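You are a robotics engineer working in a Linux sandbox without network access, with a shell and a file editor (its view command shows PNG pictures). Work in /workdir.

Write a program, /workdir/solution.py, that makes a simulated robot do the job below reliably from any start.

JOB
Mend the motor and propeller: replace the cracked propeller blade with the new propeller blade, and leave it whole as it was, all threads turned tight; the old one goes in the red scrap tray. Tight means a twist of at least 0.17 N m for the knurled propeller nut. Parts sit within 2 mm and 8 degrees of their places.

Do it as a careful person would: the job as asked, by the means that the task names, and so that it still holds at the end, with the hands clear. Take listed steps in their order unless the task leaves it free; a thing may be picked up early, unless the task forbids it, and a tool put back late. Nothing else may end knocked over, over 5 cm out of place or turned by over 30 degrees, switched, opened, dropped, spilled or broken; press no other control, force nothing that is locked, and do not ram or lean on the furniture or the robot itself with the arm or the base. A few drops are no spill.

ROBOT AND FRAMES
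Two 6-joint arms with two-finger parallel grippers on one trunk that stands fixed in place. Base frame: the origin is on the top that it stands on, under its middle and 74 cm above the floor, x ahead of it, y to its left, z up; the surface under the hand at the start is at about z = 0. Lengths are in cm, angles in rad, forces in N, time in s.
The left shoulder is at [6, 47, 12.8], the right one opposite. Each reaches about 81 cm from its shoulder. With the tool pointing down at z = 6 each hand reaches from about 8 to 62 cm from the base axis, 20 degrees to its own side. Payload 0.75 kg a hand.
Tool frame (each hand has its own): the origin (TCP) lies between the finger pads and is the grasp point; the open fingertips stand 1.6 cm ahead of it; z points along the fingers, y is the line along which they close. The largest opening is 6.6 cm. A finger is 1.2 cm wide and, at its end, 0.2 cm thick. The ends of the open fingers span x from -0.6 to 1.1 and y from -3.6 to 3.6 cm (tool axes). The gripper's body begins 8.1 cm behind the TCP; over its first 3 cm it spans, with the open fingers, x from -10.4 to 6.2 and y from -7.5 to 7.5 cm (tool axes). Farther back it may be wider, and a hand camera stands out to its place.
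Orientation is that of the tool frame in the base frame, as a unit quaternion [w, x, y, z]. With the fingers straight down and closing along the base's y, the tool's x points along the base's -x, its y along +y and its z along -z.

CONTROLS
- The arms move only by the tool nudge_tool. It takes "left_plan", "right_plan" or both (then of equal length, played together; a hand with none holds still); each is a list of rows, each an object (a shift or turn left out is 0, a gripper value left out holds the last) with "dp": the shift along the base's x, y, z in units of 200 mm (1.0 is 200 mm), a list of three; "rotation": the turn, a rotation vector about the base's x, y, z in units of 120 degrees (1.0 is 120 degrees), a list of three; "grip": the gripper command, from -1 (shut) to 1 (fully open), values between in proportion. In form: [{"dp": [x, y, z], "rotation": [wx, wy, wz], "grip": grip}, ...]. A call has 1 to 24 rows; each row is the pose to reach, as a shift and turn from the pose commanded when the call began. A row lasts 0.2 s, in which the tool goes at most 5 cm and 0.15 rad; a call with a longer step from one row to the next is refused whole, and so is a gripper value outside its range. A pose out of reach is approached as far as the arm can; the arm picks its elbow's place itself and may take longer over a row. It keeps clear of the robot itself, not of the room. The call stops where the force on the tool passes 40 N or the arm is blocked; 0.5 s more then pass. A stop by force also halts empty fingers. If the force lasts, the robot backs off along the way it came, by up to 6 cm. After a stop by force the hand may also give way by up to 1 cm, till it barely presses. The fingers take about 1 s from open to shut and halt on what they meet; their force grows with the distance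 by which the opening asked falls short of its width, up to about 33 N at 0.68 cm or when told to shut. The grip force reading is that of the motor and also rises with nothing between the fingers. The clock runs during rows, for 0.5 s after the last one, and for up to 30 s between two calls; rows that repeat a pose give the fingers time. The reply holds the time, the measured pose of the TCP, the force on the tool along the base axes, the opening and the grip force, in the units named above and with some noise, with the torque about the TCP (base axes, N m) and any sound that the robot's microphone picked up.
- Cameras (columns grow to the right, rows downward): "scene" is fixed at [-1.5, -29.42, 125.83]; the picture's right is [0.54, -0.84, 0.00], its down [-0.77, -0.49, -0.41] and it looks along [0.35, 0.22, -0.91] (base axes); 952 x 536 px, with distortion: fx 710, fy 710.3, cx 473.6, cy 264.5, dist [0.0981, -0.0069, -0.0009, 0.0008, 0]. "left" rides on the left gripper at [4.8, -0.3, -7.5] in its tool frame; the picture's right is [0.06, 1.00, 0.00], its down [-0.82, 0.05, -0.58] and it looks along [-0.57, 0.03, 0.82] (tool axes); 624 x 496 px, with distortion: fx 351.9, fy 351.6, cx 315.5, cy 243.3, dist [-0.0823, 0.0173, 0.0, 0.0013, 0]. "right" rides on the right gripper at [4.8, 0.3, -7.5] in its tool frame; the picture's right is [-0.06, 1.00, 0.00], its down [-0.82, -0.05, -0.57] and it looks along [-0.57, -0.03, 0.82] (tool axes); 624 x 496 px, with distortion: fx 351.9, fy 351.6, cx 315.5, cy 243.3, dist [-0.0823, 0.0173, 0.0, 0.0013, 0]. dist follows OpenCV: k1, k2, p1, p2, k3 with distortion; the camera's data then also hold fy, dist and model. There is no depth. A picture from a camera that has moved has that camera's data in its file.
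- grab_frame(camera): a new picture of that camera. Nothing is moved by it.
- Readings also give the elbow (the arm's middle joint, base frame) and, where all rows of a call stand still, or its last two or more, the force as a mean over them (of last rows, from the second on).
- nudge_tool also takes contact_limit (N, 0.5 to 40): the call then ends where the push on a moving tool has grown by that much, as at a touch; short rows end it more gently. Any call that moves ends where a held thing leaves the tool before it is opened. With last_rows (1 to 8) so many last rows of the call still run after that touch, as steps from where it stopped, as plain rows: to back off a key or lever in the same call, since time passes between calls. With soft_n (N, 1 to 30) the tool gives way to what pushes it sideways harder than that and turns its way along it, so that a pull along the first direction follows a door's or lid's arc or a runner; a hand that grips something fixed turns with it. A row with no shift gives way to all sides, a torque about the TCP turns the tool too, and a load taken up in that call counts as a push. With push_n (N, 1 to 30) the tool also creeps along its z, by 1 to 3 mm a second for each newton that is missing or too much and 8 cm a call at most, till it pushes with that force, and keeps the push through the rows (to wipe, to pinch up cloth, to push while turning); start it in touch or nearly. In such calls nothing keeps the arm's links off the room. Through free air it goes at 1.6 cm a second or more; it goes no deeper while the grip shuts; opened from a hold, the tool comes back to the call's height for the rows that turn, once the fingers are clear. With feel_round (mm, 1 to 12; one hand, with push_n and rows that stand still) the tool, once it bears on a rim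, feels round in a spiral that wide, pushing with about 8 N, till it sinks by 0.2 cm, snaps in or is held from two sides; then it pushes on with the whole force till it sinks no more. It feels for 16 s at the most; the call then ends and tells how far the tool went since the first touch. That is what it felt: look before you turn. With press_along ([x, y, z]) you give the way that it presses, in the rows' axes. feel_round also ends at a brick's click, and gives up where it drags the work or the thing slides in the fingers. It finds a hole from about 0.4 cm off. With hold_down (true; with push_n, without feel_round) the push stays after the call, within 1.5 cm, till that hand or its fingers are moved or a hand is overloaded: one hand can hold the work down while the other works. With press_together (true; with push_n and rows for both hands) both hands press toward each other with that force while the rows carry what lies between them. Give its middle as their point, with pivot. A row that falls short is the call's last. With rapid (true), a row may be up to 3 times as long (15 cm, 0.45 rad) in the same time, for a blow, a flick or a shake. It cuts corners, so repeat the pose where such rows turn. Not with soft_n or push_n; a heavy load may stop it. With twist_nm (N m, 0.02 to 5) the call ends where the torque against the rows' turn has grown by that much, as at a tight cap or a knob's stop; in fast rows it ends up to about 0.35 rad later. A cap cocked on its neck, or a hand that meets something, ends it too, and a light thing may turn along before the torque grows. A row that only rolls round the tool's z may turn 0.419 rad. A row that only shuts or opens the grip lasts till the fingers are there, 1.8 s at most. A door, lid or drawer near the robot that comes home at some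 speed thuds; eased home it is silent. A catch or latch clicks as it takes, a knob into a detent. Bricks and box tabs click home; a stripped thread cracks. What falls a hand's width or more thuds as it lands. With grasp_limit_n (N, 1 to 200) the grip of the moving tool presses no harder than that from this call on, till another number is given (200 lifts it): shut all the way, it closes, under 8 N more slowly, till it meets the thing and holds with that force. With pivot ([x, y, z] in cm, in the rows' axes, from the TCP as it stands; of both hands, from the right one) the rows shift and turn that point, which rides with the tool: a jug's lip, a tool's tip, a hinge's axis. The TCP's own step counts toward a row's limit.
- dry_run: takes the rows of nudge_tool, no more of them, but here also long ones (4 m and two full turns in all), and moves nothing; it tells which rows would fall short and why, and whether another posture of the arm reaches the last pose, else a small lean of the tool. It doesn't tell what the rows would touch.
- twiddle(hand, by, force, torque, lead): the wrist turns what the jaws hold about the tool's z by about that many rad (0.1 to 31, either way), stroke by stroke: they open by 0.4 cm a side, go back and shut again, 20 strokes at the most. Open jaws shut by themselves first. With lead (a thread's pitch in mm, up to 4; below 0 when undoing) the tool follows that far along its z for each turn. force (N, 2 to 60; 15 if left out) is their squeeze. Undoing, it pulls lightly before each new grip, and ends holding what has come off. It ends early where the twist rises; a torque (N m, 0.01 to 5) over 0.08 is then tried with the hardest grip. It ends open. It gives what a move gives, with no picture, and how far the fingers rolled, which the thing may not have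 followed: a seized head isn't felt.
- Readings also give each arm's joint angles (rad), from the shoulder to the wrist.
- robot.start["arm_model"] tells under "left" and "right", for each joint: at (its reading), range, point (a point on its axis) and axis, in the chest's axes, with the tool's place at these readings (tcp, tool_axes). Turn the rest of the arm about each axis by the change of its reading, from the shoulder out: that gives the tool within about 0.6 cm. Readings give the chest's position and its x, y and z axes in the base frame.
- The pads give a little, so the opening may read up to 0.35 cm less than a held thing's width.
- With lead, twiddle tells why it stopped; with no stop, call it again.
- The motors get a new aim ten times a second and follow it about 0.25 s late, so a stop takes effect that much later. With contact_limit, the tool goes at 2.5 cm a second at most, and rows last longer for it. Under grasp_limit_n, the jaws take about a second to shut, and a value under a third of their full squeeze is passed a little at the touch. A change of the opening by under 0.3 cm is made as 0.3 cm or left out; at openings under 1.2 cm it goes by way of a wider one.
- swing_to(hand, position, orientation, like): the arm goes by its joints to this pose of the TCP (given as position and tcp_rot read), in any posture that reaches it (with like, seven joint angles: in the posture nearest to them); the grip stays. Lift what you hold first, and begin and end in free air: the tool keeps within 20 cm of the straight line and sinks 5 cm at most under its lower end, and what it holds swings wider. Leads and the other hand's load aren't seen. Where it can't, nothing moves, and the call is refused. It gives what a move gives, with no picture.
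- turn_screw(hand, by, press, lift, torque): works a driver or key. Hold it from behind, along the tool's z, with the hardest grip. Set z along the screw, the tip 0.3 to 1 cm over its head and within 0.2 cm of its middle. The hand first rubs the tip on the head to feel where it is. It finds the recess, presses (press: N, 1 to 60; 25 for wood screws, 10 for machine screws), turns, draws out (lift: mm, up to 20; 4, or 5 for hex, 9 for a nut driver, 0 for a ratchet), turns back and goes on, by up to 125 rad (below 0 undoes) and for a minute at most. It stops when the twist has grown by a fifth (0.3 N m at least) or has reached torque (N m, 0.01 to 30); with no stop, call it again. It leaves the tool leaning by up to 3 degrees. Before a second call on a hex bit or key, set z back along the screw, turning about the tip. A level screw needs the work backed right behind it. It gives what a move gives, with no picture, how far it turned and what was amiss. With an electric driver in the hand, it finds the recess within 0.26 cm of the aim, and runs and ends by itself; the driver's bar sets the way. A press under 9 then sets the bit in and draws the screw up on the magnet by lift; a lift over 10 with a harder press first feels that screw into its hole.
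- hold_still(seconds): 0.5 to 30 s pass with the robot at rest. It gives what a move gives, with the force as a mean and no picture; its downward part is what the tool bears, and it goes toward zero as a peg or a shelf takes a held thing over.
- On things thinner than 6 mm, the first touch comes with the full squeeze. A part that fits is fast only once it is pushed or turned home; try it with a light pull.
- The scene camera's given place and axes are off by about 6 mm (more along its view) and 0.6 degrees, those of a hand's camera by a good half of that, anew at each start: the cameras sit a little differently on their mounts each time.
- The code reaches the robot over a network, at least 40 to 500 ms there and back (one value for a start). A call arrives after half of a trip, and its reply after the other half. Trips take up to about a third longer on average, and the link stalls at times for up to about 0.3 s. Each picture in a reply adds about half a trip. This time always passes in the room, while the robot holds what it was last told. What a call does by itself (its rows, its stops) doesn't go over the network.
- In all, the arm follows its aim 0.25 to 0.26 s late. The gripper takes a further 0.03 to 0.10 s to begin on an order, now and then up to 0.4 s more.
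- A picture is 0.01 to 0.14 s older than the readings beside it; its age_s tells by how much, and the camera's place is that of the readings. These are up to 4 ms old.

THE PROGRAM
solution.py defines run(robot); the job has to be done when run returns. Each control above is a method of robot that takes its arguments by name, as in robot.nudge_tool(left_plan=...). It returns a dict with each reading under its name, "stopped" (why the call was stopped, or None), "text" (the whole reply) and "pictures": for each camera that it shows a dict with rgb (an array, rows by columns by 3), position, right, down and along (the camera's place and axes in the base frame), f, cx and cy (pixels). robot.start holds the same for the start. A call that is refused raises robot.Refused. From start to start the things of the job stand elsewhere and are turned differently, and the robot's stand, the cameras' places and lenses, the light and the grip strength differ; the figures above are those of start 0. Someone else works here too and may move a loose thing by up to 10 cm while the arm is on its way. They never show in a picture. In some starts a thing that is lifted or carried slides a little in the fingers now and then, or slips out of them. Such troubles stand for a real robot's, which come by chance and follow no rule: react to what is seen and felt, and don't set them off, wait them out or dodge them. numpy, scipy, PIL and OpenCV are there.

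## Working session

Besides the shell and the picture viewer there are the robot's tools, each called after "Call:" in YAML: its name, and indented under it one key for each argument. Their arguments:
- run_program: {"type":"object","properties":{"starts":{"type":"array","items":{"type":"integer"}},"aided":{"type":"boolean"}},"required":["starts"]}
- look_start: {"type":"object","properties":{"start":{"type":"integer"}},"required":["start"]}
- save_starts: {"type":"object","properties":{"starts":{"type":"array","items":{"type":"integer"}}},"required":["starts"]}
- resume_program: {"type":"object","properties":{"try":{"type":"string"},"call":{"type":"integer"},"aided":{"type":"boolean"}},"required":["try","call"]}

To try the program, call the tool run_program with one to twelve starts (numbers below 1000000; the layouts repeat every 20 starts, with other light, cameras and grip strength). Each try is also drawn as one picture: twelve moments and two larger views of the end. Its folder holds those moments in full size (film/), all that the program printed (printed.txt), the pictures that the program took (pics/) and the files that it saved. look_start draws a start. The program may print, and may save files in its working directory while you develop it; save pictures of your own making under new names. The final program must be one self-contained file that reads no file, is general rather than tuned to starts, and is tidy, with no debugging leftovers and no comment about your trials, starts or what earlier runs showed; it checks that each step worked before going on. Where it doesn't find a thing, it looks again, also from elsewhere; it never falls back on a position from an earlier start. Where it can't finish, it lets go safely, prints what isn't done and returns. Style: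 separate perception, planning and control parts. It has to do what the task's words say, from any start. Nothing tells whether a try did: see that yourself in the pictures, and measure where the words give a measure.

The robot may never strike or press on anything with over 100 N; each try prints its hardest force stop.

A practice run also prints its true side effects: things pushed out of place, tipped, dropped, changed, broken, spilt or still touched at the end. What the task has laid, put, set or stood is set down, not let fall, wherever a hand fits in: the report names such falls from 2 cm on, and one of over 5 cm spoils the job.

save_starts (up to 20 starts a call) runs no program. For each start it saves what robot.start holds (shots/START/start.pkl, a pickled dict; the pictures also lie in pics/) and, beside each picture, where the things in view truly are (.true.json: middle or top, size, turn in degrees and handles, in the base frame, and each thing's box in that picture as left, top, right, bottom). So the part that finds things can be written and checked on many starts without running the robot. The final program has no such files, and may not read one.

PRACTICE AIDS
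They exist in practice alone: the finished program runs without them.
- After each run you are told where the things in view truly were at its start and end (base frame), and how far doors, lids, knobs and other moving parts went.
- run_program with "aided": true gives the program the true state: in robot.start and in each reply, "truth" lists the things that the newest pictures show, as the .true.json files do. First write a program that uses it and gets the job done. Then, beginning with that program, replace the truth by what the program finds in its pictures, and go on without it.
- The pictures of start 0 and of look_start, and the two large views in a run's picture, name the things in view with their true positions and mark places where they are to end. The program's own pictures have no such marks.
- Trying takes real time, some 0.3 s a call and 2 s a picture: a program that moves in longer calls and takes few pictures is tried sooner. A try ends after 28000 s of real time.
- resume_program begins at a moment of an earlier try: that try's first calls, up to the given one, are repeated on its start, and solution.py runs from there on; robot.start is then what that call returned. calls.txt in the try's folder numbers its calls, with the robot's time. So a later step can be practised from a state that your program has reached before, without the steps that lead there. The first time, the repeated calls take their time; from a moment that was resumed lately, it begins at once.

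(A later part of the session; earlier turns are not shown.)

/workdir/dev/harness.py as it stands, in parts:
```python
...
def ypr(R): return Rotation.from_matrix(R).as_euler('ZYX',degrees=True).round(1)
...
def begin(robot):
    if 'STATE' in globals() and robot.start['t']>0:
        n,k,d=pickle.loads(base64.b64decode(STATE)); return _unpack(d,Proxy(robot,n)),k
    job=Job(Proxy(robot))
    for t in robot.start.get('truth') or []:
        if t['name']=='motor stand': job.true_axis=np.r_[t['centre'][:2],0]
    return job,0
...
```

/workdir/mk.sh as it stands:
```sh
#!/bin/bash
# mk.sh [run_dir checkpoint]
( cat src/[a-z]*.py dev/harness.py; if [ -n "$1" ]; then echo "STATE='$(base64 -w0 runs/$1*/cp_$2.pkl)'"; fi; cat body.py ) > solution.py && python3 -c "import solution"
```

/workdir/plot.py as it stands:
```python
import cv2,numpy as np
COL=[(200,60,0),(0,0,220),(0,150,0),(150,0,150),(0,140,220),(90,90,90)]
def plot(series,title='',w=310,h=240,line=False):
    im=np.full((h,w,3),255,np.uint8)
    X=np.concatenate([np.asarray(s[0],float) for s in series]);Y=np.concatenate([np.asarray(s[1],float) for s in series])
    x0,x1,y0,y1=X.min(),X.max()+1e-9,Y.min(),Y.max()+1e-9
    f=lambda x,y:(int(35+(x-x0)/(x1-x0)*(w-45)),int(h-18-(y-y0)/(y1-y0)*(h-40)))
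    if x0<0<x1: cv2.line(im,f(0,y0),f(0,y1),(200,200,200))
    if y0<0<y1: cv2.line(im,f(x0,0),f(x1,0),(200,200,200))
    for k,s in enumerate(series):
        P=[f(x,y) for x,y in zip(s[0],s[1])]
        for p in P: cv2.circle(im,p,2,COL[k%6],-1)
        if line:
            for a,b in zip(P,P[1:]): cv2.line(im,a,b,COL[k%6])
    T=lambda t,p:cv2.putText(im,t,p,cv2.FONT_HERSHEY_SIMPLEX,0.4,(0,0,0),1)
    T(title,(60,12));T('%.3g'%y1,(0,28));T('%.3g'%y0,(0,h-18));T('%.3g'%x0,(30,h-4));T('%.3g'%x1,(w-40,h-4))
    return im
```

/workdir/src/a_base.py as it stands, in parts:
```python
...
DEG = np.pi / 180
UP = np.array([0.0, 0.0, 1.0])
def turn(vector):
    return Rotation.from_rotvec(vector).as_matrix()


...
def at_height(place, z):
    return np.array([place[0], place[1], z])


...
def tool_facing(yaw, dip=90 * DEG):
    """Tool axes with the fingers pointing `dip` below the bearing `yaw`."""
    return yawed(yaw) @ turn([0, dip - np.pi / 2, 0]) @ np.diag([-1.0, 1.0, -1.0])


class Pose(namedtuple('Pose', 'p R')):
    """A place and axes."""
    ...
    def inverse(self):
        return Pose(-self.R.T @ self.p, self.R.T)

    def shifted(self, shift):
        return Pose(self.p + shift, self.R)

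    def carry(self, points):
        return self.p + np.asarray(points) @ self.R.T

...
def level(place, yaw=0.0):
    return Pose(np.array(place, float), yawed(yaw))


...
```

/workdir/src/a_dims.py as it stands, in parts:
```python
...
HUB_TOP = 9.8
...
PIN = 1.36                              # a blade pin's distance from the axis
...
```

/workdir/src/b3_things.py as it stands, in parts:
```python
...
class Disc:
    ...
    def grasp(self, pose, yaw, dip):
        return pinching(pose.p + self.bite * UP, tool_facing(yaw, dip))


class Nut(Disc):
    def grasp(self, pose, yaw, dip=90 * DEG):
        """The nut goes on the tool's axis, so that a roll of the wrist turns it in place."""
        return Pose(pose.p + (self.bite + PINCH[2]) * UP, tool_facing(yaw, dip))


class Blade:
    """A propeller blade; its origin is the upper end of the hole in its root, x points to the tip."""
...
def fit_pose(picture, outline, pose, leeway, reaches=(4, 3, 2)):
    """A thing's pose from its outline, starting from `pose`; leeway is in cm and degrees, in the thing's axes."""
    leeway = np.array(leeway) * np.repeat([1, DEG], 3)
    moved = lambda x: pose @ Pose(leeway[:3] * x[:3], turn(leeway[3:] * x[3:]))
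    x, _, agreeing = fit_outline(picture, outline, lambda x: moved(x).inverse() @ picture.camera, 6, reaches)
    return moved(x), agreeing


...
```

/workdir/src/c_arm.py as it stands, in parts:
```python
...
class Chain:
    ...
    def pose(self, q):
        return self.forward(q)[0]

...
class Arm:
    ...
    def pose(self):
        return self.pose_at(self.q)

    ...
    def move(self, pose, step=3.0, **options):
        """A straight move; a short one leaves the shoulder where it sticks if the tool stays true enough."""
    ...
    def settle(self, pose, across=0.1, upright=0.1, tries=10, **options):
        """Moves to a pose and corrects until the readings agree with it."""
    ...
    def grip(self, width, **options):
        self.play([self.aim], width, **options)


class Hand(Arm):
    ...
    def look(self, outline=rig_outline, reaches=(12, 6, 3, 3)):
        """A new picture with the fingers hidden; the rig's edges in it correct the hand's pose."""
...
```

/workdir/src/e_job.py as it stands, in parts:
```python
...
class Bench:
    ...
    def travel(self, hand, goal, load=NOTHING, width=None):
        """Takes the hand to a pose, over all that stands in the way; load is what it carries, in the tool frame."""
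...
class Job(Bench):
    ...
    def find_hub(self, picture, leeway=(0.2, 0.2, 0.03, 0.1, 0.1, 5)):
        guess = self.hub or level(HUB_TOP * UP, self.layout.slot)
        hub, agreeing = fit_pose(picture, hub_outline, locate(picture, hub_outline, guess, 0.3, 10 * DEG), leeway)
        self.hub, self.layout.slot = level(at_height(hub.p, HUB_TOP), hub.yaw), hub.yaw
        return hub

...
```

```bash
cd /workdir && cat src/b1_pic.py src/b2_rig.py
```

```text
# ---------------------------------------------------------------------------
# Perception: pictures, colours and edges
# ---------------------------------------------------------------------------
class Picture:
    """A picture with its lens and the camera's pose."""

    def __init__(self, shot):
        self.rgb = shot['rgb'].astype(np.float32)
        self.focal = np.array([shot['f'], shot.get('fy', shot['f'])])
        self.centre = np.array([shot['cx'], shot['cy']])
        self.dist = np.array(shot.get('dist', np.zeros(5)), float)
        axes = Rotation.from_matrix(np.array([shot['right'], shot['down'], shot['along']]).T).as_matrix()
        self.camera = Pose(np.array(shot['position'], float), axes)
        smooth = cv2.GaussianBlur(self.rgb, (0, 0), 0.8) + 2
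        red, blue = np.log(smooth[..., 0] / smooth[..., 1]), np.log(smooth[..., 2] / smooth[..., 1])
        brown = (abs(red - 0.265) < 0.185) & (abs(blue + 0.275) < 0.175) & (abs(smooth.max(2) - 112) < 53)
        self.clear = np.ones(self.rgb.shape[:2], bool)
        self.brown = np.median(smooth[brown], 0) if brown.sum() > 500 else np.array([120.0, 96.0, 72.0])

    def tone(self, colours):
        """Redness, blueness and lightness, all as log ratios to the board's brown."""
        ratio = np.log((colours + 2) / self.brown)
        return np.array([ratio[..., 0] - ratio[..., 1], ratio[..., 2] - ratio[..., 1], ratio[..., 1]])

    def pixels(self, seen):
        """Pixels of points that are given in the camera's axes."""
        depth = np.maximum(seen[..., 2], 1e-3)
        x, y = seen[..., 0] / depth, seen[..., 1] / depth
        k1, k2, p1, p2, k3 = self.dist
        r2 = np.minimum(x * x + y * y, 2.0)
        gain = 1 + r2 * (k1 + r2 * (k2 + r2 * k3))
        return np.stack([x * gain + 2 * p1 * x * y + p2 * (r2 + 2 * x * x),
                         y * gain + 2 * p2 * x * y + p1 * (r2 + 2 * y * y)], -1) * self.focal + self.centre

    def project(self, points):
        return self.pixels((points - self.camera.p) @ self.camera.R)

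    def hide(self, points):
        """Takes what lies behind the convex body with these corners out of view."""
        seen = self.camera.inverse().carry(points)
        if seen[:, 2].min() > 1:
            hull = cv2.convexHull(np.round(self.pixels(seen)).astype(np.int32))
            self.clear = cv2.fillConvexPoly(self.clear.astype(np.uint8), hull, 0) > 0

    def shows(self, pixels, margin=2):
        size = np.array(self.rgb.shape[1::-1]) - 1
        column, row = np.moveaxis(np.clip(pixels + 0.5, 0, size).astype(int), -1, 0)
        return np.all((pixels > margin) & (pixels < size - margin), -1) & self.clear[row, column]

    def colours(self, pixels):
        pixels = pixels.astype(np.float32)
        return cv2.remap(self.rgb, pixels[..., 0], pixels[..., 1], cv2.INTER_LINEAR, borderMode=cv2.BORDER_REPLICATE)

    def plan_view(self, middle, half, cell):
        """A level square round `middle` as the picture shows it: its points, their tones and which are in view."""
        steps = np.arange(-half, half + cell / 2, cell)
        points = middle + np.stack(np.meshgrid(steps, steps, [0.0]), -1)[:, :, 0]
        pixels = self.project(points)
        return points, self.tone(self.colours(pixels)), self.shows(pixels)

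    def seek(self, pixels, normals, reach, test):
        """Along each outward normal, the distance to the edge that `test` likes best, and how much it does."""
        steps = np.arange(-np.ceil(reach) - 4, np.ceil(reach) + 5)
        line = pixels[:, None] + normals[:, None] * steps[:, None]
        beside = normals[:, None, ::-1] * [1, -1]
        profile = sum(self.colours(line + k * beside) for k in (-1, 0, 1)) / 3
        sums, at = np.cumsum(np.pad(profile, ((0, 0), (1, 0), (0, 0))), 1), np.arange(4, len(steps) - 4)
        inner, outer = (sums[:, at] - sums[:, at - 3]) / 3, (sums[:, at + 4] - sums[:, at + 1]) / 3
        liking = test(self.tone(inner), self.tone(outer)) * self.shows(line[:, at], 4)
        contrast = np.linalg.norm(np.log((inner + 10) / (outer + 10)), axis=2)
        best = np.argmax(liking * contrast ** 0.5 * (1 - 0.3 * (steps[at] / (reach + 1)) ** 2), 1)
        offset = steps[at][best]
        for _ in range(2):
            near = self.colours(pixels[:, None] + normals[:, None] * (offset[:, None] + np.arange(-3.5, 3.6, 0.5))[..., None])
            inner, outer = near[:, :3].mean(1), near[:, -3:].mean(1)
            share = ((near[:, 3:-3].mean(1) - outer) * (inner - outer)).sum(1) / (((inner - outer) ** 2).sum(1) + 1e-3)
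            offset = offset + np.clip((share - 0.5) * 4.5, -1.5, 1.5)
        return offset, liking[np.arange(len(pixels)), best]


def is_bare(tone):
    """Board or table."""
    return ramp(np.hypot(tone[0], tone[1]), 0.22, 0.14) * ramp(tone[2], -0.9, -0.65)


def is_board(tone):
    return is_bare(tone) * ramp(tone[2], 0.6, 0.45)


def is_blue(tone):
    return ramp(tone[1] - tone[0], 0.5, 0.75)


def is_grey(tone):
    return ramp(tone[1] - tone[0], 0.1, 0.22) * ramp(tone[1] - tone[0], 0.8, 0.6)


def is_white(tone):
    return is_grey(tone) * ramp(tone[2], -0.1, 0.25)


def is_steel(tone):
    return np.maximum(is_grey(tone), ramp(tone[2], 0.3, 0.6) * ramp(np.hypot(tone[0], tone[1]), 0.5, 0.4))


def is_orange(tone):
    return ramp(tone[0], 0.25, 0.45) * ramp(tone[0] + tone[1], 0.6, 0.4)


def is_red(tone):
    return ramp(tone[0], 0.25, 0.4) * ramp(tone[0] + tone[1], 0.35, 0.55)


def is_brass(tone):
    return ramp(tone[1], -0.2, -0.4) * ramp(tone[0], 0.4, 0.25)


def is_yellow(tone):
    return ramp(tone[1], -0.15, -0.4) * ramp(tone[0], 0.25, 0.1) * ramp(tone[2], 0.0, 0.25)


def edge_of(colour):
    return lambda inner, outer: colour(inner) * (1 - colour(outer))


def any_edge(inner, outer):
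    return ramp(np.linalg.norm(inner - outer, axis=0), 0.04, 0.2)


def darker_edge(inner, outer):
    return ramp(outer[2] - inner[2], 0.05, 0.3)


def lighter_edge(inner, outer):
    return darker_edge(outer, inner)


def red_edge(inner, outer):
    return is_red(inner) * ramp(inner[0] + inner[2] - outer[0] - outer[2], 0.2, 0.6)


def board_edge(inner, outer):
    return is_board(inner) * ramp(outer[2] - inner[2], 0.15, 0.28) * ramp(np.hypot(*(outer - inner)[:2]), 0.2, 0.13)


def stand_edge(inner, outer):
    return is_blue(inner) * is_board(outer)


def finger_edge(inner, outer):
    return ramp(inner[2], -0.35, -0.6) * ramp(outer[2] - inner[2], 0.25, 0.5)


def along(corners, spacing, spare=0.0):
    """Points and directions along a line of corners that runs anticlockwise as the camera sees it."""
    corners = np.asarray(corners, float)
    sides = np.diff(corners, axis=0)
    ends = np.r_[0, np.cumsum(np.linalg.norm(sides, axis=1))]
    at = np.arange(spacing / 2, ends[-1], spacing)
    side = np.searchsorted(ends, at, 'right') - 1
    keep = (at - ends[side] >= spare) & (ends[side + 1] - at >= spare)
    return (corners[side] + unit(sides)[side] * (at - ends[side])[:, None])[keep], unit(sides)[side][keep]


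def oblong(length, width, z, x=0.0):
    return np.array([[x + i * length / 2, j * width / 2, z] for i, j in ((-1, -1), (1, -1), (1, 1), (-1, 1), (-1, -1))])


def circle(radius, z, count=48):
    angles = np.linspace(0, 2 * np.pi, count + 1)
    return np.c_[radius * np.cos(angles), radius * np.sin(angles), np.full(count + 1, z)]


def silhouette(profile, eye, spacing):
    """The outline of a convex turned body, given as (radius, z) pairs, as it looks from `eye`."""
    cloud = np.vstack([circle(radius, z, 72)[:-1] for radius, z in profile])
    ahead = unit(cloud.mean(0) - eye)
    right = unit(np.cross(ahead, [0.6, 0.8, 0.01]) if abs(ahead[2]) > 0.7 else np.cross(ahead, UP))
    flat = (cloud - eye) @ np.array([right, np.cross(right, ahead)]).T / ((cloud - eye) @ ahead)[:, None]
    hull = cv2.convexHull(flat.astype(np.float32), returnPoints=False)[:, 0]
    return along(cloud[np.r_[hull, hull[0]]], spacing)


def fit_outline(picture, outline, camera, unknowns, reaches):
    """Lays a model's outline on the picture's edges.

    camera(x) is the camera's pose in the model's frame, with x in standard deviations from what is
    expected; outline(eye) lists the edges as (points, directions, test).
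    Returns x, its covariance and, for each edge, the share of its points in view that agree with the picture.
    """
    x, spread = np.zeros(unknowns), np.eye(unknowns)
    for reach in reaches:
        eye, axes = camera(x)
        found, counts = [], []
        for index, (points, directions, test) in enumerate(outline(eye)):
            seen = (points - eye) @ axes
            pixels = picture.pixels(seen)
            normals = unit(picture.pixels(seen + 1e-3 * directions @ axes) - pixels)[:, ::-1] * [-1, 1]
            use = (seen[:, 2] > 2) & picture.shows(pixels, 4 - reach / 2)
            counts.append(use.sum())
            if use.any():
                offset, liking = picture.seek(pixels[use], normals[use], reach, test)
                edge = pixels[use] + normals[use] * offset[:, None]
                found.append(np.c_[points[use], edge, normals[use], np.full(len(edge), index)][liking > 0.3])
        found = np.vstack(found + [np.zeros((0, 8))])
        if len(found) < 8:
            return np.zeros(unknowns), np.eye(unknowns), np.zeros(len(counts))

        def misfit(x):
            eye, axes = camera(x)
            return ((picture.pixels((found[:, :3] - eye) @ axes) - found[:, 3:5]) * found[:, 5:7]).sum(1)

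        scale = reach / 6
        for _ in range(5):
            error = misfit(x)
            slope = np.array([misfit(x + 1e-3 * step) - error for step in np.eye(unknowns)]).T / 1e-3
            weight = 1 / (1 + (error / scale) ** 2) / (2 * scale) ** 2
            spread = np.linalg.inv(slope.T @ (weight[:, None] * slope) + np.eye(unknowns))
            x = x - spread @ (slope.T @ (weight * error) + x)
    agreeing = np.bincount(found[abs(misfit(x)) < 1.0, 7].astype(int), minlength=len(counts))
    return x, spread, agreeing / np.maximum(counts, 1)


# ---------------------------------------------------------------------------
# Perception: the hand cameras and the rig
# ---------------------------------------------------------------------------
def given_mount(side):
    """The hand camera's pose in the tool frame as the robot gives it."""
    sign = 1 if side == 'left' else -1
    ahead = unit(np.array([-0.574, 0.035 * sign, 0.818]))
    right = unit(np.cross(np.cross(ahead, [0.06 * sign, 0.998, 0.0]), ahead))
    return Pose(np.array([4.8, -0.3 * sign, -7.5]), np.array([right, np.cross(ahead, right), ahead]).T)


def find_mount(picture, side, width):
    """The camera's true seat on the hand, from the outline of the open fingers."""
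    edges = []
    for sign in (1, -1):
        points, directions = along(FINGER * [1, sign, 1] + [0, sign * width / 2, 0], 0.15, 0.2)
        use = points[:, 2] > np.where(points[:, 0] > 0.5, -0.9, -2.1)
        edges.append((points[use], -sign * directions[use], finger_edge))
    place, axes = given_mount(side)
    camera = lambda x: Pose(place + 0.3 * x[:3], turn(0.25 * DEG * x[3:]) @ axes)
    x, _, agreeing = fit_outline(picture, lambda eye: edges, camera, 6, (35, 20, 8, 4, 3))
    return camera(x) if agreeing.min() > 0.5 else None


def finger_bodies(width):
    """Corners, in the tool frame, of two bodies that hold all that the camera sees of the fingers."""
    corners = np.vstack([FINGER, FINGER[1:3] + [0, 0.2, 0], [[-1.6, 1.3, -2.9], [1.6, 4.5, -2.5], [-1.5, 6, -3]]])
    return [(corners + [0, width / 2, 0]) * [1, sign, 1] for sign in (1, -1)]


def rig_bodies(slot, top):
    """Corners of the bodies that hold the stand, the motor and the blades on it."""
    blades = [level(np.zeros(3), slot + angle * DEG).carry(np.vstack([oblong(10, 2.4, z, 7) for z in (8.6, 9.9)]))
              for angle in (0, 120, 240)]
    return [np.vstack([oblong(10, 12, z) for z in (BOARD_TOP, 3.2)]), np.vstack([circle(2.6, z, 12) for z in (3, top)])] + blades


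def rig_outline(eye):
    points, directions = along(oblong(9.72, 11.72, 3.17), 0.2, 0.5)
    far = ((eye - points) * np.cross(directions, UP)).sum(1) < -0.3
    return [(*along(oblong(33.92, 56.0, BOARD_TOP, 4.0), 0.7, 0.5), board_edge), (points[far], directions[far], stand_edge)]


def fresh_rig_outline(eye):
    """The rig before any work, with the spinner in its place."""
    points, directions = silhouette(SPINNER.profile, eye - SPINNER.seat * UP, 0.3)
    return rig_outline(eye) + [(points + SPINNER.seat * UP, directions, edge_of(is_orange))]


def bell_outline(eye):
    """The rig with the black band between the motor bell's red rings, as it looks from the side."""
    edges = []
    for z, sense in ((5.3, -1), (7.0, 1)):
        points, directions = along(circle(2.1, z), 0.15)
        near = (unit(points * [1, 1, 0]) * unit((eye - points) * [1, 1, 0])).sum(1) > 0.3
        edges.append((points[near], sense * directions[near], red_edge))
    points, directions = silhouette(((2.1, 5.45), (2.1, 6.85)), eye, 0.1)
    upright = abs(directions[:, 2]) > 0.9
    return rig_outline(eye) + edges + [(points[upright], directions[upright], darker_edge)]


def ring_mean(values, inner, outer, cell):
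    """For each cell of a plan view, the mean of the values in a ring round it."""
    steps = np.arange(-int(outer / cell), int(outer / cell) + 1) * cell
    radius = np.hypot(*np.meshgrid(steps, steps))
    ring = ((radius >= inner) & (radius <= outer)).astype(np.float32)
    return cv2.filter2D(values.astype(np.float32), -1, ring / ring.sum(), borderType=cv2.BORDER_CONSTANT)


def find_rig(picture, middle, half):
    """Roughly where the motor's axis is: an orange spinner above a blue stand."""
    points, tone, shown = picture.plan_view(at_height(middle, 12.5), half, 0.25)
    orange = ring_mean(is_orange(tone) * shown, 0, 2.6, 0.25)
    _, tone, shown = picture.plan_view(at_height(middle, 3.2), half, 0.25)
    score = orange * ramp(ring_mean(is_blue(tone) * shown, 3.0, 5.5, 0.25), 0.0, 0.25)
    return at_height(points.reshape(-1, 3)[score.argmax()], 0) if score.max() > 0.3 else None


def find_cracked(picture):
    """The bearing of the rotor blade that shows white cracks, or None."""
    bearings, fan = np.arange(360) * DEG, np.array([heading(angle) for angle in np.arange(360) * DEG])
    pixels = picture.project(np.linspace(10.6, 11.2, 5)[:, None, None] * fan + 9.4 * UP)
    yellow = (is_yellow(picture.tone(picture.colours(pixels))) * picture.shows(pixels)).mean(0)
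    tips = np.convolve(np.tile(yellow.reshape(3, 120).sum(0), 3), np.hanning(9), 'same')[120:240]
    if tips.max() < 3:
        return None
    streaks = {}
    for angle in bearings[tips.argmax()::120]:
        foil = np.stack(np.meshgrid(np.arange(3.5, 9.8, 0.04), np.arange(-0.6, 0.6, 0.04), [9.5]), -1)[:, :, 0]
        pixels = picture.project(foil @ yawed(angle).T)
        light = picture.tone(picture.colours(pixels))[2].astype(np.float32)
        thin = cv2.morphologyEx(light, cv2.MORPH_TOPHAT, np.ones((1, 13)))
        streaks[wrapped(angle)] = ((thin > 0.25) * picture.shows(pixels)).mean()
    cracked, other = sorted(streaks, key=streaks.get, reverse=True)[:2]
    return cracked if streaks[cracked] > 0.02 + 2 * streaks[other] else None
```

```bash
cd /workdir && cat src/b3_things.py src/b4_plan.py; cat dv.py v.py
```

```text
# ---------------------------------------------------------------------------
# Perception: the things
# ---------------------------------------------------------------------------
def ring(inner, outer):
    return np.vstack([circle(radius, 0, 36)[:-1] for radius in np.linspace(inner, outer, 4)])


class Disc:
    """A turned part; its origin is the middle of its foot.

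    seat is the foot's height on the motor, profile its (radius, height) pairs, bite the fingertips' height on it.
    """
    origin = 0.0
    least = 0.45
    yaws = [0.0]
    leeway = (0.3, 0.3, 0.03, 0.2, 0.2, 0.01)

    def __init__(self, name, colour, seat, profile, bore, bite, width):
        self.name, self.colour, self.seat, self.profile = name, colour, seat, profile
        self.bore, self.bite, self.width = bore, bite, width
        self.radius, self.height = profile[0][0], profile[-1][1]
        self.opening = min(self.width + 2.0, OPEN)
        self.face = min(self.height, 2.0)
        self.marks = [(ring(bore + 0.12, self.radius - 0.15), colour), (ring(self.radius + 0.4, self.radius + 1.0), is_bare)]
        if bore:
            self.marks.append((ring(0, bore - 0.2), lambda tone: 1 - 0.7 * colour(tone)))
        self.body = np.vstack([circle(self.radius, self.height, 12), [[0, 0, self.height]]])

    def outline(self, eye):
        spacing = 0.08 * self.radius
        edges = [silhouette(self.profile, eye, spacing)]
        if self.bore:
            edges.append(along(circle(self.bore, self.height), 0.1))
        return [(*edge, any_edge) for edge in edges]

    def grasp(self, pose, yaw, dip):
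        return pinching(pose.p + self.bite * UP, tool_facing(yaw, dip))


class Nut(Disc):
    def grasp(self, pose, yaw, dip=90 * DEG):
        """The nut goes on the tool's axis, so that a roll of the wrist turns it in place."""
        return Pose(pose.p + (self.bite + PINCH[2]) * UP, tool_facing(yaw, dip))


class Blade:
    """A propeller blade; its origin is the upper end of the hole in its root, x points to the tip."""
    SHAPE = ((1.2, 0.55), (2.3, 0.73), (4.5, 1.09), (6.9, 1.0), (8.4, 0.9), (9.15, 0.78), (10.15, 0.3))
    origin = 0.87
    height = 1.0
    width = 1.03
    face = 0.5
    least = 0.25
    yaws = np.arange(0, 360, 4) * DEG
    leeway = (0.3, 0.3, 0.03, 0.2, 0.5, 3)
    opening = 2.8

    def __init__(self, name):
        self.name = name
        side = np.array([[x, -y, -0.36] for x, y in self.SHAPE])
        self.shape = np.vstack([side, side[::-1] * [1, -1, 1]])
        self.body = along(np.vstack([[-0.6, -0.55, 0], self.shape * [1, 1, 0], [-0.6, 0.55, 0]]), 1.0)[0]
        strip = lambda start, end, *sides: np.array([[x, y, 0] for x in np.linspace(start, end, 24) for y in sides])
        self.marks = [(strip(-0.3, 8.7, -0.3, 0.3), is_grey), (strip(9.3, 9.9, -0.2, 0.2), is_yellow),
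                      (np.vstack([strip(0, 10, -1.8, 1.8), strip(-1.5, -1.0, 0), strip(10.7, 11.2, 0)]), is_bare)]

    @staticmethod
    def root_outline(eye):
        return [(*along(oblong(1.75, 1.1, 0, 0.275), 0.1, 0.15), any_edge),
                (*along(oblong(0.42, 0.42, 0), 0.05, 0.1), any_edge)]

    def outline(self, eye):
        tip = self.shape[self.shape[:, 0] >= self.SHAPE[-3][0]]
        points, directions = along(self.shape, 0.25)
        foil = (points[:, 0] > 2) & (points[:, 0] < tip[0, 0] - 0.2)
        return self.root_outline(eye) + [(points[foil], directions[foil], darker_edge),
                                         (*along(np.vstack([tip, tip[:1]]), 0.15, 0.1), edge_of(is_yellow))]

    @staticmethod
    def grasp(pose, out, below, dip):
        return pinching(pose.p + out * heading(pose.yaw) - below * UP, tool_facing(pose.yaw, dip))


class Tray:
    """The scrap tray; its origin is the middle of its foot, x runs along it."""
    name = 'scrap tray'
    LENGTH, WIDTH, FLOOR = 14.5, 8.5, 0.4
    origin = 0.0
    face = 2.2
    least = 0.55
    yaws = np.arange(0, 180, 4) * DEG
    leeway = (0.5, 0.5, 0.03, 0.2, 0.2, 4)

    def __init__(self):
        rim = lambda extra: along(oblong(self.LENGTH + 2 * extra, self.WIDTH + 2 * extra, self.face), 0.5)[0]
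        self.body = rim(0)
        self.marks = [(np.vstack([rim(-0.5), rim(-1.2)]), is_red), (rim(0.9), lambda tone: 1 - is_red(tone))]

    def outline(self, eye):
        points, directions = along(oblong(self.LENGTH, self.WIDTH, self.face), 0.3, 1.0)
        far = ((eye - points) * np.cross(directions, UP)).sum(1) < 0.5
        return [(points[far], directions[far], edge_of(is_red))]


SPINNER = Disc('spinner', is_orange, 10.85, ((2.47, 0), (2.47, 0.8), (2.4, 1.6), (2.22, 2.4), (1.95, 3.1), (1.63, 3.7),
                                             (1.26, 4.2), (0.88, 4.6), (0.55, 4.85), (0.05, 5.0)), 0, 0.5, 4.9)
NUT = Nut('nut', is_steel, 12.0, ((1.23, 0), (1.23, 1.1)), 0.455, 0.15, 2.35)
WASHER = Disc('washer', is_brass, 11.4, ((0.88, 0), (0.88, 0.6)), 0.45, 0.1, 1.6)
BACK_PLATE = Disc('back plate', is_white, 10.5, ((2.5, 0), (2.5, 0.4), (2.1, 0.9)), 0.42, 0.0, 4.88)
HUB_PLATE = Disc('hub plate', is_blue, 9.8, ((2.2, 0), (2.2, 0.7)), 0.44, 0.2, 4.28)
OLD_BLADE, NEW_BLADE, TRAY = Blade('cracked blade'), Blade('new blade'), Tray()


def spot(picture, thing, middle, half, foot=BOARD_TOP):
    """The pose within ±half of `middle` where the picture's colours match the thing best, and how well (0 to 1)."""
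    size = max(np.linalg.norm(points[:, :2], axis=1).max() for points, _ in thing.marks)
    cell = np.clip(size / 14, 0.1, 0.25)
    reach = int(size / cell) + 1
    points, tone, shown = picture.plan_view(at_height(middle, foot + thing.face), half + reach * cell, cell)
    shown = shown.astype(np.float32)
    layers = [(colour(tone) * shown).astype(np.float32) for _, colour in thing.marks]
    best = 0, None
    for yaw in thing.yaws:
        score = 1
        for (marks, _), layer in zip(thing.marks, layers):
            columns, rows = np.round((marks @ yawed(yaw).T)[:, :2] / cell).astype(int).T + reach
            kernel = np.zeros((2 * reach + 1,) * 2, np.float32)
            np.add.at(kernel, (rows, columns), 1 / len(marks))
            mean = lambda values: cv2.filter2D(values, -1, kernel)[reach:-reach, reach:-reach]
            seen = mean(shown)
            score = score * mean(layer) / np.maximum(seen, 0.6) * (0.9 + 0.1 * seen)
        if score.max() > best[0]:
            place = points[reach:-reach, reach:-reach].reshape(-1, 3)[score.argmax()]
            best = score.max(), level(at_height(place, foot + thing.origin), yaw)
    return best


def covered(picture, part, pose):
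    """The share of a turned part's top, at this pose, that has its colour."""
    pixels = picture.project(pose.carry(ring(part.bore + 0.15, part.radius - 0.15) + part.face * UP))[None]
    shown = picture.shows(pixels)
    return (part.colour(picture.tone(picture.colours(pixels))) * shown).sum() / max(shown.sum(), 30)


def locate(picture, outline, pose, span, yaw_span=0.0):
    """The level shift and turn of `pose`, within ±span and ±yaw_span, at which the picture shows the outline best."""
    edges = outline(pose.inverse().carry(picture.camera.p))
    pixel = np.linalg.norm(picture.camera.p - pose.p) / picture.focal[0]
    size = max(np.abs(points[:, :2]).max() for points, _, _ in edges)
    grid = lambda span, step: np.linspace(-span, span, 2 * int(np.ceil(span / step)) + 1)
    shifts = np.stack(np.meshgrid(grid(span, 1.5 * pixel), grid(span, 1.5 * pixel), [0.0]), -1).reshape(-1, 3)
    best = -1, pose
    for yaw in grid(yaw_span, 2 * pixel / size):
        R, score = yawed(yaw) @ pose.R, 0
        for points, directions, test in edges:
            points = pose.p + points @ R.T
            normals = unit(picture.project(points + 1e-3 * directions @ R.T) - picture.project(points))[:, ::-1] * [-1, 1]
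            pixels = picture.project(points + shifts[:, None])
            inner, outer = (picture.tone(picture.colours(pixels + k * normals)) for k in (-1.5, 1.5))
            liking = test(inner, outer) * (1 + ramp(np.linalg.norm(inner - outer, axis=0), 0, 1))
            score = score + (liking * picture.shows(pixels)).sum(1) / np.sqrt(len(points))
        if score.max() > best[0]:
            best = score.max(), Pose(pose.p + shifts[score.argmax()], R)
    return best[1]


def fit_pose(picture, outline, pose, leeway, reaches=(4, 3, 2)):
    """A thing's pose from its outline, starting from `pose`; leeway is in cm and degrees, in the thing's axes."""
    leeway = np.array(leeway) * np.repeat([1, DEG], 3)
    moved = lambda x: pose @ Pose(leeway[:3] * x[:3], turn(leeway[3:] * x[3:]))
    x, _, agreeing = fit_outline(picture, outline, lambda x: moved(x).inverse() @ picture.camera, 6, reaches)
    return moved(x), agreeing


def hub_outline(eye):
    """Rim, slot walls and pins; the origin lies on the axis at the hub's top, x runs along a slot."""
    rim = circle(2.15, -0.03, 180)
    edges = [along(rim[10:51], 0.15), along(rim[130:171], 0.15)]
    edges += [along([[0.37, 0.64, 0], [2.1, 0.64, 0]], 0.1, 0.15), along([[2.1, -0.64, 0], [0.37, -0.64, 0]], 0.1, 0.15)]
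    pins = [along(circle(0.135, 0) + PIN * heading(k * 120 * DEG), 0.04) for k in range(3)]
    return [(*edge, any_edge) for edge in edges] + [(*edge, lighter_edge) for edge in pins]


def shaft_outline(eye):
    """The shaft's flat end; the origin is its middle."""
    return [(*along(circle(0.305, 0), 0.05), any_edge)]


# ---------------------------------------------------------------------------
# Planning
# ---------------------------------------------------------------------------
def hand_body(width):
    """Points, in the tool frame, on the outside of a hand with this opening."""
    fingers = [[x, side * (width / 2 + out), z] for side in (1, -1)
               for z, thickness, ends in ((1.6, 0.3, (-0.2, 0.9)), (0.0, 0.9, (-0.7, 1.2)), (-2.5, 2.0, (-1.6, 1.6)),
                                          (-6.0, 4.2, (-2.0, 2.0)))
               for x in ends for out in (0, thickness)]
    palm = [[x, y, -8.1] for x in np.linspace(-11, 6.2, 8) for y in np.linspace(-7.5, 7.5, 7) if abs(y) < 4 or abs(x) < 4.5]
    return np.array(fingers + palm)


def best_of(options, merit, fit):
    """The option of the highest merit among those that are fit."""
    for option in sorted(options, key=merit, reverse=True):
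        if fit(option):
            return option
    raise Unfinished('there is no room for the hand')


class Layout:
    """What stands where, and the places and ways that follow from it."""

    def __init__(self):
        self.slot = np.pi           # bearing of the blade that is to be replaced
        self.motor_top = SPINNER.seat + SPINNER.height
        self.places = {}            # poses of the things that lie on the board

    def obstacles(self, ignore=None):
        """Points on the upper outlines of all that stands on the board."""
        blades = [level(PIN * heading(angle) + 9.9 * UP, angle).carry(NEW_BLADE.body)
                  for angle in self.slot + np.array([0, 120, 240]) * DEG]
        rig = [along(oblong(10, 12, 3.2), 1.0)[0], circle(2.5, self.motor_top - 1.5, 12), [self.motor_top * UP]]
        return np.vstack(rig + blades + [pose.carry(thing.body) for thing, pose in self.places.items() if thing is not ignore])

    def room(self, points, obstacles, above=0.8):
        """The least level distance from the points to an obstacle that they do not clear by `above`."""
        gaps = np.linalg.norm(points[:, None, :2] - obstacles[:, :2], axis=2)
        return np.where(points[:, None, 2] < obstacles[:, 2] + above, gaps, 99).min()

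    def route(self, hand, goal, load):
        """The lowest pair of poses, over the hand and over the goal, between which the hand can swing."""
        obstacles, body = self.obstacles(), np.vstack([hand_body(hand.width), load])
        for height in np.arange(5, self.motor_top + 5):
            ends = [hand.within_reach(pose.shifted(max(height - pose.carry(PINCH)[2], 0) * UP)) for pose in (hand.pose, goal)]
            first, last = map(hand.posture_for, ends)
            way = (hand.pose_at(first + share * (last - first)) for share in np.linspace(0.05, 0.95, 19))
            if all(self.room(pose.carry(body), obstacles, 1.3) > 2.5 for pose in way):
                break
        return ends

    def grasp_for(self, hand, part, pose, yaw, dip):
        """A grasp on a lying part with room for the fingers, turned as little as may be from this yaw."""
        obstacles, body = self.obstacles(part), hand_body(part.opening)
        merit = lambda turned: min(self.room(part.grasp(pose, yaw + turned, dip).carry(body), obstacles), 1.2) - 0.1 * abs(turned)
        turned = best_of(np.arange(-180, 180, 15) * DEG, merit,
                         lambda turned: hand.reaches(part.grasp(pose, yaw + turned, dip)))
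        return yaw + turned

    def parking(self, hand, part, yaw, dip):
        """A free place for a part on the right of the motor; those that are needed last lie farthest off."""
        obstacles, body = self.obstacles(part), hand_body(part.opening)
        places = [level([x, y, BOARD_TOP]) for x in np.arange(BOARD[0] + part.radius + 1.5, 10)
                  for y in np.arange(part.radius + 1.5 - BOARD[2], -9)]

        def merit(pose):
            fingers = self.room(part.grasp(pose, yaw, dip).carry(body), obstacles)
            beside = self.room(pose.carry(part.body) - 3 * UP, obstacles)
            return min(fingers, beside - 0.5, 2.0) - 0.01 * np.linalg.norm(pose.p[:2] - [BOARD[0], -BOARD[2]])
        return best_of(places, merit, lambda pose: hand.reaches(part.grasp(pose, yaw, dip)))

    def scrapping(self, hand, held):
        """The tool's pose at which the held blade lies in the tray."""
        tray, obstacles, body = self.places[TRAY], self.obstacles(), hand_body(OLD_BLADE.opening)
        tools = [tray @ level(np.zeros(3), end) @ level([shift - 4.8, side, TRAY.FLOOR + OLD_BLADE.origin], slant) @ held.inverse()
                 for end in (0, np.pi) for shift in (-0.6, 0, 0.6) for side in (-1, 0, 1) for slant in (-0.1, 0, 0.1)]

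        def merit(tool):
            tool, leaning = hand.within_reach(tool), tool
            room = self.room(tool.carry(np.vstack([body, held.carry(OLD_BLADE.body)])), obstacles)
            return min(room, 1.3) - 3 * np.linalg.norm(turn_of(tool.R @ leaning.R.T)) - 0.01 * np.linalg.norm(tool.p - hand.shoulder)
        return hand.within_reach(best_of(tools, merit, lambda tool: hand.reaches(hand.within_reach(tool))))

    def hand_over(self, giver, given, taker, taken):
        """A pose for the new blade on the board that both hands reach; given and taken yield their grasps on it."""
        obstacles, body = self.obstacles(NEW_BLADE), hand_body(NEW_BLADE.opening)
        poses = [level([x, y, BOARD_TOP + NEW_BLADE.origin], yaw * DEG) for x in np.arange(-11.5, -6) for y in np.arange(-2, 12)
                 for yaw in (-90, -80)]

        def merit(pose):
            points = np.vstack([given(pose).carry(body), taken(pose).carry(body), pose.carry(NEW_BLADE.body)])
            return min(self.room(points, obstacles), 2.0) - 0.02 * np.linalg.norm(pose.p[:2] - [-9.5, 3])
        return best_of(poses, merit, lambda pose: giver.reaches(given(pose), 0.15) and taker.reaches(taken(pose), 0.15))

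    def stations(self, hand, guess):
        """Poses from which the hand's camera sees the board, those that show `guess` first."""
        views = []
        for yaw in (0, np.pi / 2, -np.pi / 2, np.pi):
            for x in np.arange(-16, 21, 6):
                for y in np.arange(-30, 31, 7.5):
                    views.append((np.array([x, y, 0]), yaw))
        order = lambda view: np.linalg.norm(view[0][:2] - guess[:2])
        used = []
        for place, yaw in sorted(views, key=order):
            pose = pinching(place - 4 * heading(yaw) + (self.motor_top + 3) * UP, tool_facing(yaw))
            if all(np.linalg.norm(place - other) > 8 for other in used) and hand.reaches(pose):
                used.append(place)
                yield pose


import sys,glob,pickle,json,os
os.chdir('/workdir')
for _f in sorted(glob.glob('src/[a-z]*.py')): exec(compile(open(_f).read(),_f,'exec'))
from mont import mont
from plot import plot
np.set_printoptions(suppress=True,linewidth=220,precision=2)
def draw(pic,edges,cam=None,im=None,col=(0,255,0),k=1):
    im=cv2.resize(pic.rgb[...,::-1].astype(np.uint8),None,fx=k,fy=k,interpolation=cv2.INTER_CUBIC) if im is None else im
    eye,ax=cam or pic.camera
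    for e in edges:
        for u in pic.pixels((e[0]-eye)@ax):
            if np.all(np.abs(u)<5000): cv2.circle(im,tuple(np.round(((u+0.5)*k-0.5)*16).astype(int)),12,col,-1,cv2.LINE_AA,4)
    return im
def old(path,side):
    pic,rep,mnt,dp,dR=pickle.load(open(path,'rb')); P=Picture(pic); g=given_mount(side)
    Rr=P.R@g[1].T; pr=P.p-Rr@g[0]; Rt=dR@Rr
    P.R=Rt@mnt[0]; P.p=pr+dp+Rt@mnt[1]-[33,-1.5,0]; return P
def free(P,outline=None,reaches=(25,12,6,3,3),s=(0.5,0.03)):
    p0,R0=P.p.copy(),P.R.copy()
    cam=lambda x:(p0+s[0]*x[:3],turn(s[1]*x[3:])@R0)
    x,C,a=fit_outline(P,outline or rig_outline,cam,6,reaches); P.p,P.R=cam(x); return x,C,a
def load(path):
    d=pickle.load(open(path,'rb')); P=object.__new__(Picture); P.__dict__.update(d); P.rgb=P.rgb.astype(np.float32); P.__dict__.setdefault('clear',np.ones(P.rgb.shape[:2],bool))
    if 'p' in d: P.camera=Pose(d['p'],d['R']); fingers(P)
    return P
def sheet(paths,cols=3,scale=1.0,crop=None,out='tmp/m.png'):
    ims=[]
    for f in paths:
        im=load(f).rgb[...,::-1].astype(np.uint8)
        if crop: im=im[crop[1]:crop[3],crop[0]:crop[2]]
        im=cv2.resize(np.ascontiguousarray(im),None,fx=scale,fy=scale,interpolation=cv2.INTER_CUBIC if scale>1 else cv2.INTER_AREA)
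        cv2.putText(im,os.path.basename(f)[:-4],(4,14),cv2.FONT_HERSHEY_SIMPLEX,0.5,(0,255,0),1); ims.append(im)
    mont(ims,out,cols)
def planimg(P,mid,half,k=100,gamma=0.7,grid=0.5):
    pts,_,_=P.plan_view(np.array(mid,float),half,1/k); im=P.colours(P.project(pts))[::-1,:,::-1]; im=np.ascontiguousarray((255*(im/255)**gamma).astype(np.uint8))
    n=im.shape[0]
    for g in np.arange(-20,20,grid):
        for h in np.arange(-20,20,grid):
            x=(g-mid[0]+half)*k;y=n-1-(h-mid[1]+half)*k
            if 0<=x<n and 0<=y<n: cv2.circle(im,(int(round(x)),int(round(y))),2 if g%1==0 and h%1==0 else 1,(0,0,255) if g==0 or h==0 else (0,255,0),-1)
    return im
def L(run,name): return load(glob.glob(f'runs/{run}*/{name}.pkl')[0])
def drawp(P,outline,pose,im=None,col=(0,255,0),k=2):
    cam=pose.inverse()@P.camera; return draw(P,outline(cam.p),cam,im,col,k)
def cropat(P,im,pt,h,k=2):
    u=((P.project(np.array(pt,float))+.5)*k).astype(int); im=np.pad(im,((h,h),(h,h),(0,0))); u=np.clip(u,0,np.array(im.shape[1::-1])-2*h); return np.ascontiguousarray(im[u[1]:u[1]+2*h,u[0]:u[0]+2*h])
def ypr(R): return Rotation.from_matrix(R).as_euler('ZYX',degrees=True)
def fingers(P):
    T=Pose(*P.tool)
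    for s in (1,-1):
        pts=np.vstack([FINGER,FINGER[1:3]+[0,0.2,0],[[-1.6,1.3,-2.9],[1.6,4.5,-2.5],[-1.5,6,-3]]])
        P.hide(T.p+(pts*[1,s,1]+[0,s*P.width/2,0])@T.R.T)
def looks(run,start=None):
    d=glob.glob(f'runs/{run}_start{"*" if start is None else start}')[0]; out={}
    with open(d+'/looks.pkl','rb') as f:
        while True:
            try: m=pickle.load(f)
            except EOFError: break
            m['dir']=d; out[m['n']]=m
    files=sorted([f for f in glob.glob(d+'/pics/*.png') if not os.path.basename(f).startswith('000')],key=lambda f:int(os.path.basename(f).split('_')[0]))
    for i,m in enumerate(out.values()): m['file']=files[m['k']-1] if 'k' in m else files[i+len(files)-len(out)]
    return out
def pic(m,hide=True):
    P=object.__new__(Picture); P.__dict__.update(m); P.camera=Pose(*m['camera'])
    P.rgb=cv2.imread(m['file'])[...,::-1].astype(np.float32); P.clear=np.ones(P.rgb.shape[:2],bool)
    if hide:
        for c in finger_bodies(m['width']): P.hide(Pose(*m['tool']).carry(c))
    return P
def view(run,ns,start=None,cols=3,scale=0.7,crop=None,fn=None):
    A=looks(run,start); ims=[]
    for n in (ns if not isinstance(ns,range) else [n for n in A if n in ns]):
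        P=pic(A[n]); im=P.rgb[...,::-1].astype(np.uint8) if fn is None else fn(P)
        if crop: im=im[crop[1]:crop[3],crop[0]:crop[2]]
        im=cv2.resize(np.ascontiguousarray(im),None,fx=scale,fy=scale,interpolation=cv2.INTER_CUBIC if scale>1 else cv2.INTER_AREA)
        cv2.putText(im,str(n),(4,14),cv2.FONT_HERSHEY_SIMPLEX,0.5,(0,255,0),1); ims.append(im)
    mont(ims,'tmp/m.png',cols)
exec(open('/workdir/dv.py').read())
import argparse
a=argparse.ArgumentParser();a.add_argument('run');a.add_argument('n',nargs='+');a.add_argument('-c',type=int,default=3);a.add_argument('-s',type=float,default=.7);a.add_argument('--crop');a.add_argument('-t',type=int)
a=a.parse_args()
ns=range(*map(int,a.n[0].split('-'))) if '-' in a.n[0] else list(map(int,a.n))
view(a.run,ns,a.t,a.c,a.s,[int(x) for x in a.crop.split(',')] if a.crop else None)
```

```bash
cd /workdir && ls runs | tail -12; for d in runs/038_start2 runs/038_start5 runs/036_start0; do echo == $d; grep -A8 '^\[9\]' $d/printed.txt | cut -c1-220; done; echo; cat runs/038_start1/printed.txt | cut -c1-200 | head -60; echo; cat runs/038_start3/printed.txt | cut -c1-250
```

```text
030_start0
031_start0
032_start0
033_start0
034_start0
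035_start1
036_start0
037_start0
038_start1
038_start2
038_start3
038_start5
== runs/038_start2
[9] scrap the cracked blade #190 t299 p20
 g1.27   207 lift [-0.01  0.04  9.86] [-177.5    0.6    2.1]
   210 lift [ 0.05  0.01 10.14] [-177.6   -0.1    6.6]
   213 lift [ 0.05  0.08 10.51] [-178.2    1.     5.3]
   215 lift [ 0.06  0.02 10.89] [-177.2   -0.2    5.2]
   T  | grey hub [ 12.1 -26.5   4. ] y105 t12 | blade [ 8.6 17.8  1.5] y-91 t5 | blade [  7.6 -30.5   3. ] y-139 t16 | blade [ 18.1 -27.8   3.6] y-11 t14 | ue hub plate [ -9.2 -11.3   1.6] y-89 t0 | racked blade [ 10.7 -

[10] bring the new blade within reach #231 t349 p27
 g1.03
== runs/038_start5
[9] scrap the cracked blade #181 t313 p20
 g1.14   199 lift [-0.16  0.13  9.94] [178.4   2.4   6.2]
   201 lift [-0.12  0.1  10.17] [-180.    -0.5    9.4]
   205 lift [-0.13 -0.02 10.56] [-174.5    1.    -0.9]
   208 lift [-0.09 -0.04 10.04] [-176.5    0.9    0.8]
   T  | grey hub [ 12.2 -10.1   3.5] y85 t16 | blade [ 8.6 17.8  1.5] y-91 t5 | blade [  6.5 -12.5   4. ] y-157 t14 | blade [ 17.3 -13.4   4.3] y-33 t14 | ue hub plate [ -9.2 -11.4   1.6] y-90 t0 | racked blade [12.8 -4.

[10] bring the new blade within reach #223 t370 p27
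 g1.03
== runs/036_start0
[9] scrap the cracked blade #216 t274 p20
   230 lift [-0.01 -0.11  9.78] [-175.5   -0.2   -0.6]
   234 lift [ 0.07 -0.06  9.85] [-174.1   -0.7   -0.3]
   238 lift [-0.03 -0.11  9.77] [-172.7    0.3    0. ]
   240 lift [-0.03 -0.1   9.76] [-172.7    0.7   -1. ]
   T  | grey hub [ 0.  -0.1  9.2] y-173 t0 | blade [ 8.6 17.9  1.5] y-91 t5 | blade [ 3.6 -5.1  9.1] y-54 t5 | blade [2.6 5.4 9.1] y65 t5 | ue hub plate [ -9.3 -10.4   1.6] y-90 t0 | racked blade [ 11.6 -19.6   1.9] y96 
[10] bring the new blade within reach #254 t312 p27
   T  | grey hub [ 0.  -0.1  9.2] y-173 t0 | blade [-10.6   6.5   1.5] y-89 t5 | blade [ 3.6 -5.1  9.1] y-55 t5 | blade [2.6 5.4 9.1] y65 t5 | ue hub plate [ -9.3 -10.4   1.6] y-90 t0 | racked blade [ 11.6 -19.6   1.9] y
[11] fit the new blade #283 t353 p31


[0] find the motor #0 t0 p0

[1] find the cracked blade and the tray #6 t4 p4

[2] hold the bell #10 t14 p6
 g4.08
[3] take off the spinner #24 t42 p10
 g4.92  TEXT 30 heard: pop

[4] take off the nut #44 t74 p12
 g2.38 g2.38 g2.36 g2.34 g2.32 g2.32 g2.34 g2.36
[5] let go of the bell #120 t212 p14

[6] take off the washer #127 t229 p14
 g1.68
[7] take off the back plate #153 t269 p16
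 g4.72FAILED 159 Unfinished('the fingers cannot get hold of the back plate') drive:1475|<lambda>:1116|take_off:1211


[0] find the motor #0 t0 p0

[1] find the cracked blade and the tray #6 t3 p4

[2] hold the bell #10 t13 p6
 g4.09
[3] take off the spinner #22 t33 p10
 g4.91  TEXT 30 heard: pop

[4] take off the nut #43 t64 p12
 g2.38 g2.38 g2.38 g2.34 g2.33 g2.32 g2.33 g2.33 g2.33  STOP 108 stopped in row 5 (right hand): the held thing left the tool; the commanded pose is now the measured one
FAILED 108 Slipped() drive:1475|unscrew:1234|roll:962|play:881|anchor_after_stop:889
```

```bash
cd /workdir && cat > body.py <<'EOF'
def run(robot):
    job,_=begin(robot); hand=job.right
    job.hub = level(at_height(job.shaft,HUB_TOP), job.layout.slot)
    job.travel(hand, Blade.grasp(job.hub@level([PIN,0,0.05]),1.49,-4.2,100*DEG), width=2.4)
    job.find_hub(hand.look())
    corner=np.array([0.875,0,1.602])
    def hubfit(tag):
        h=fit_pose(hand.look(), hub_outline, job.hub, (0.1,0.1,0.3,2,2,4),(8,5,3,2))[0]
        print('   ',hand.robot.n,tag,'w',hand.width,'hub',h.p,ypr(h.R),'corner',job.hub.inverse().carry(hand.pose.carry(corner)),ypr(hand.pose.R@tool_facing(job.hub.yaw).T)); return h
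    for dip,rc,depth in ((100,2.22,0.3),(82,2.3,0.35),(68,2.38,0.4),(100,2.22,0.45),(82,2.3,0.5),(68,2.45,0.55)):
        print('variant',dip,rc,depth)
        def tool(up):
            R=tool_facing(job.hub.yaw,dip*DEG); return Pose(job.hub.carry([rc,0,0.05-depth+up])-R@corner,R)
        hand.settle(tool(1.6),across=0.2,upright=0.3); job.find_hub(hand.look())
        hand.settle(tool(0.6),across=0.1,upright=0.15); job.find_hub(hand.look())
        hand.settle(tool(0),across=0.06,upright=0.07)
        hand.grip(0); hubfit('grip')
        pin=job.hub@level([PIN,0,-0.4]); start=hand.pose
        up=pin@Pose(np.zeros(3),turn([0,-4*DEG,0]))@pin.inverse()@start
        for rise in (0.05,0.45):
            hand.settle(up.shifted(rise*UP),step=0.2,tries=3); hubfit(f'up{rise}')
        hand.settle(up,step=0.2,tries=3); hand.grip(2.4); hubfit('open')
        hand.move(hand.pose.shifted(1.5*UP),learn=False)
EOF
./mk.sh 038_start2 9; grep '^\[9\]' runs/038_start2/printed.txt
```

```text
[9] scrap the cracked blade #190 t299 p20
```

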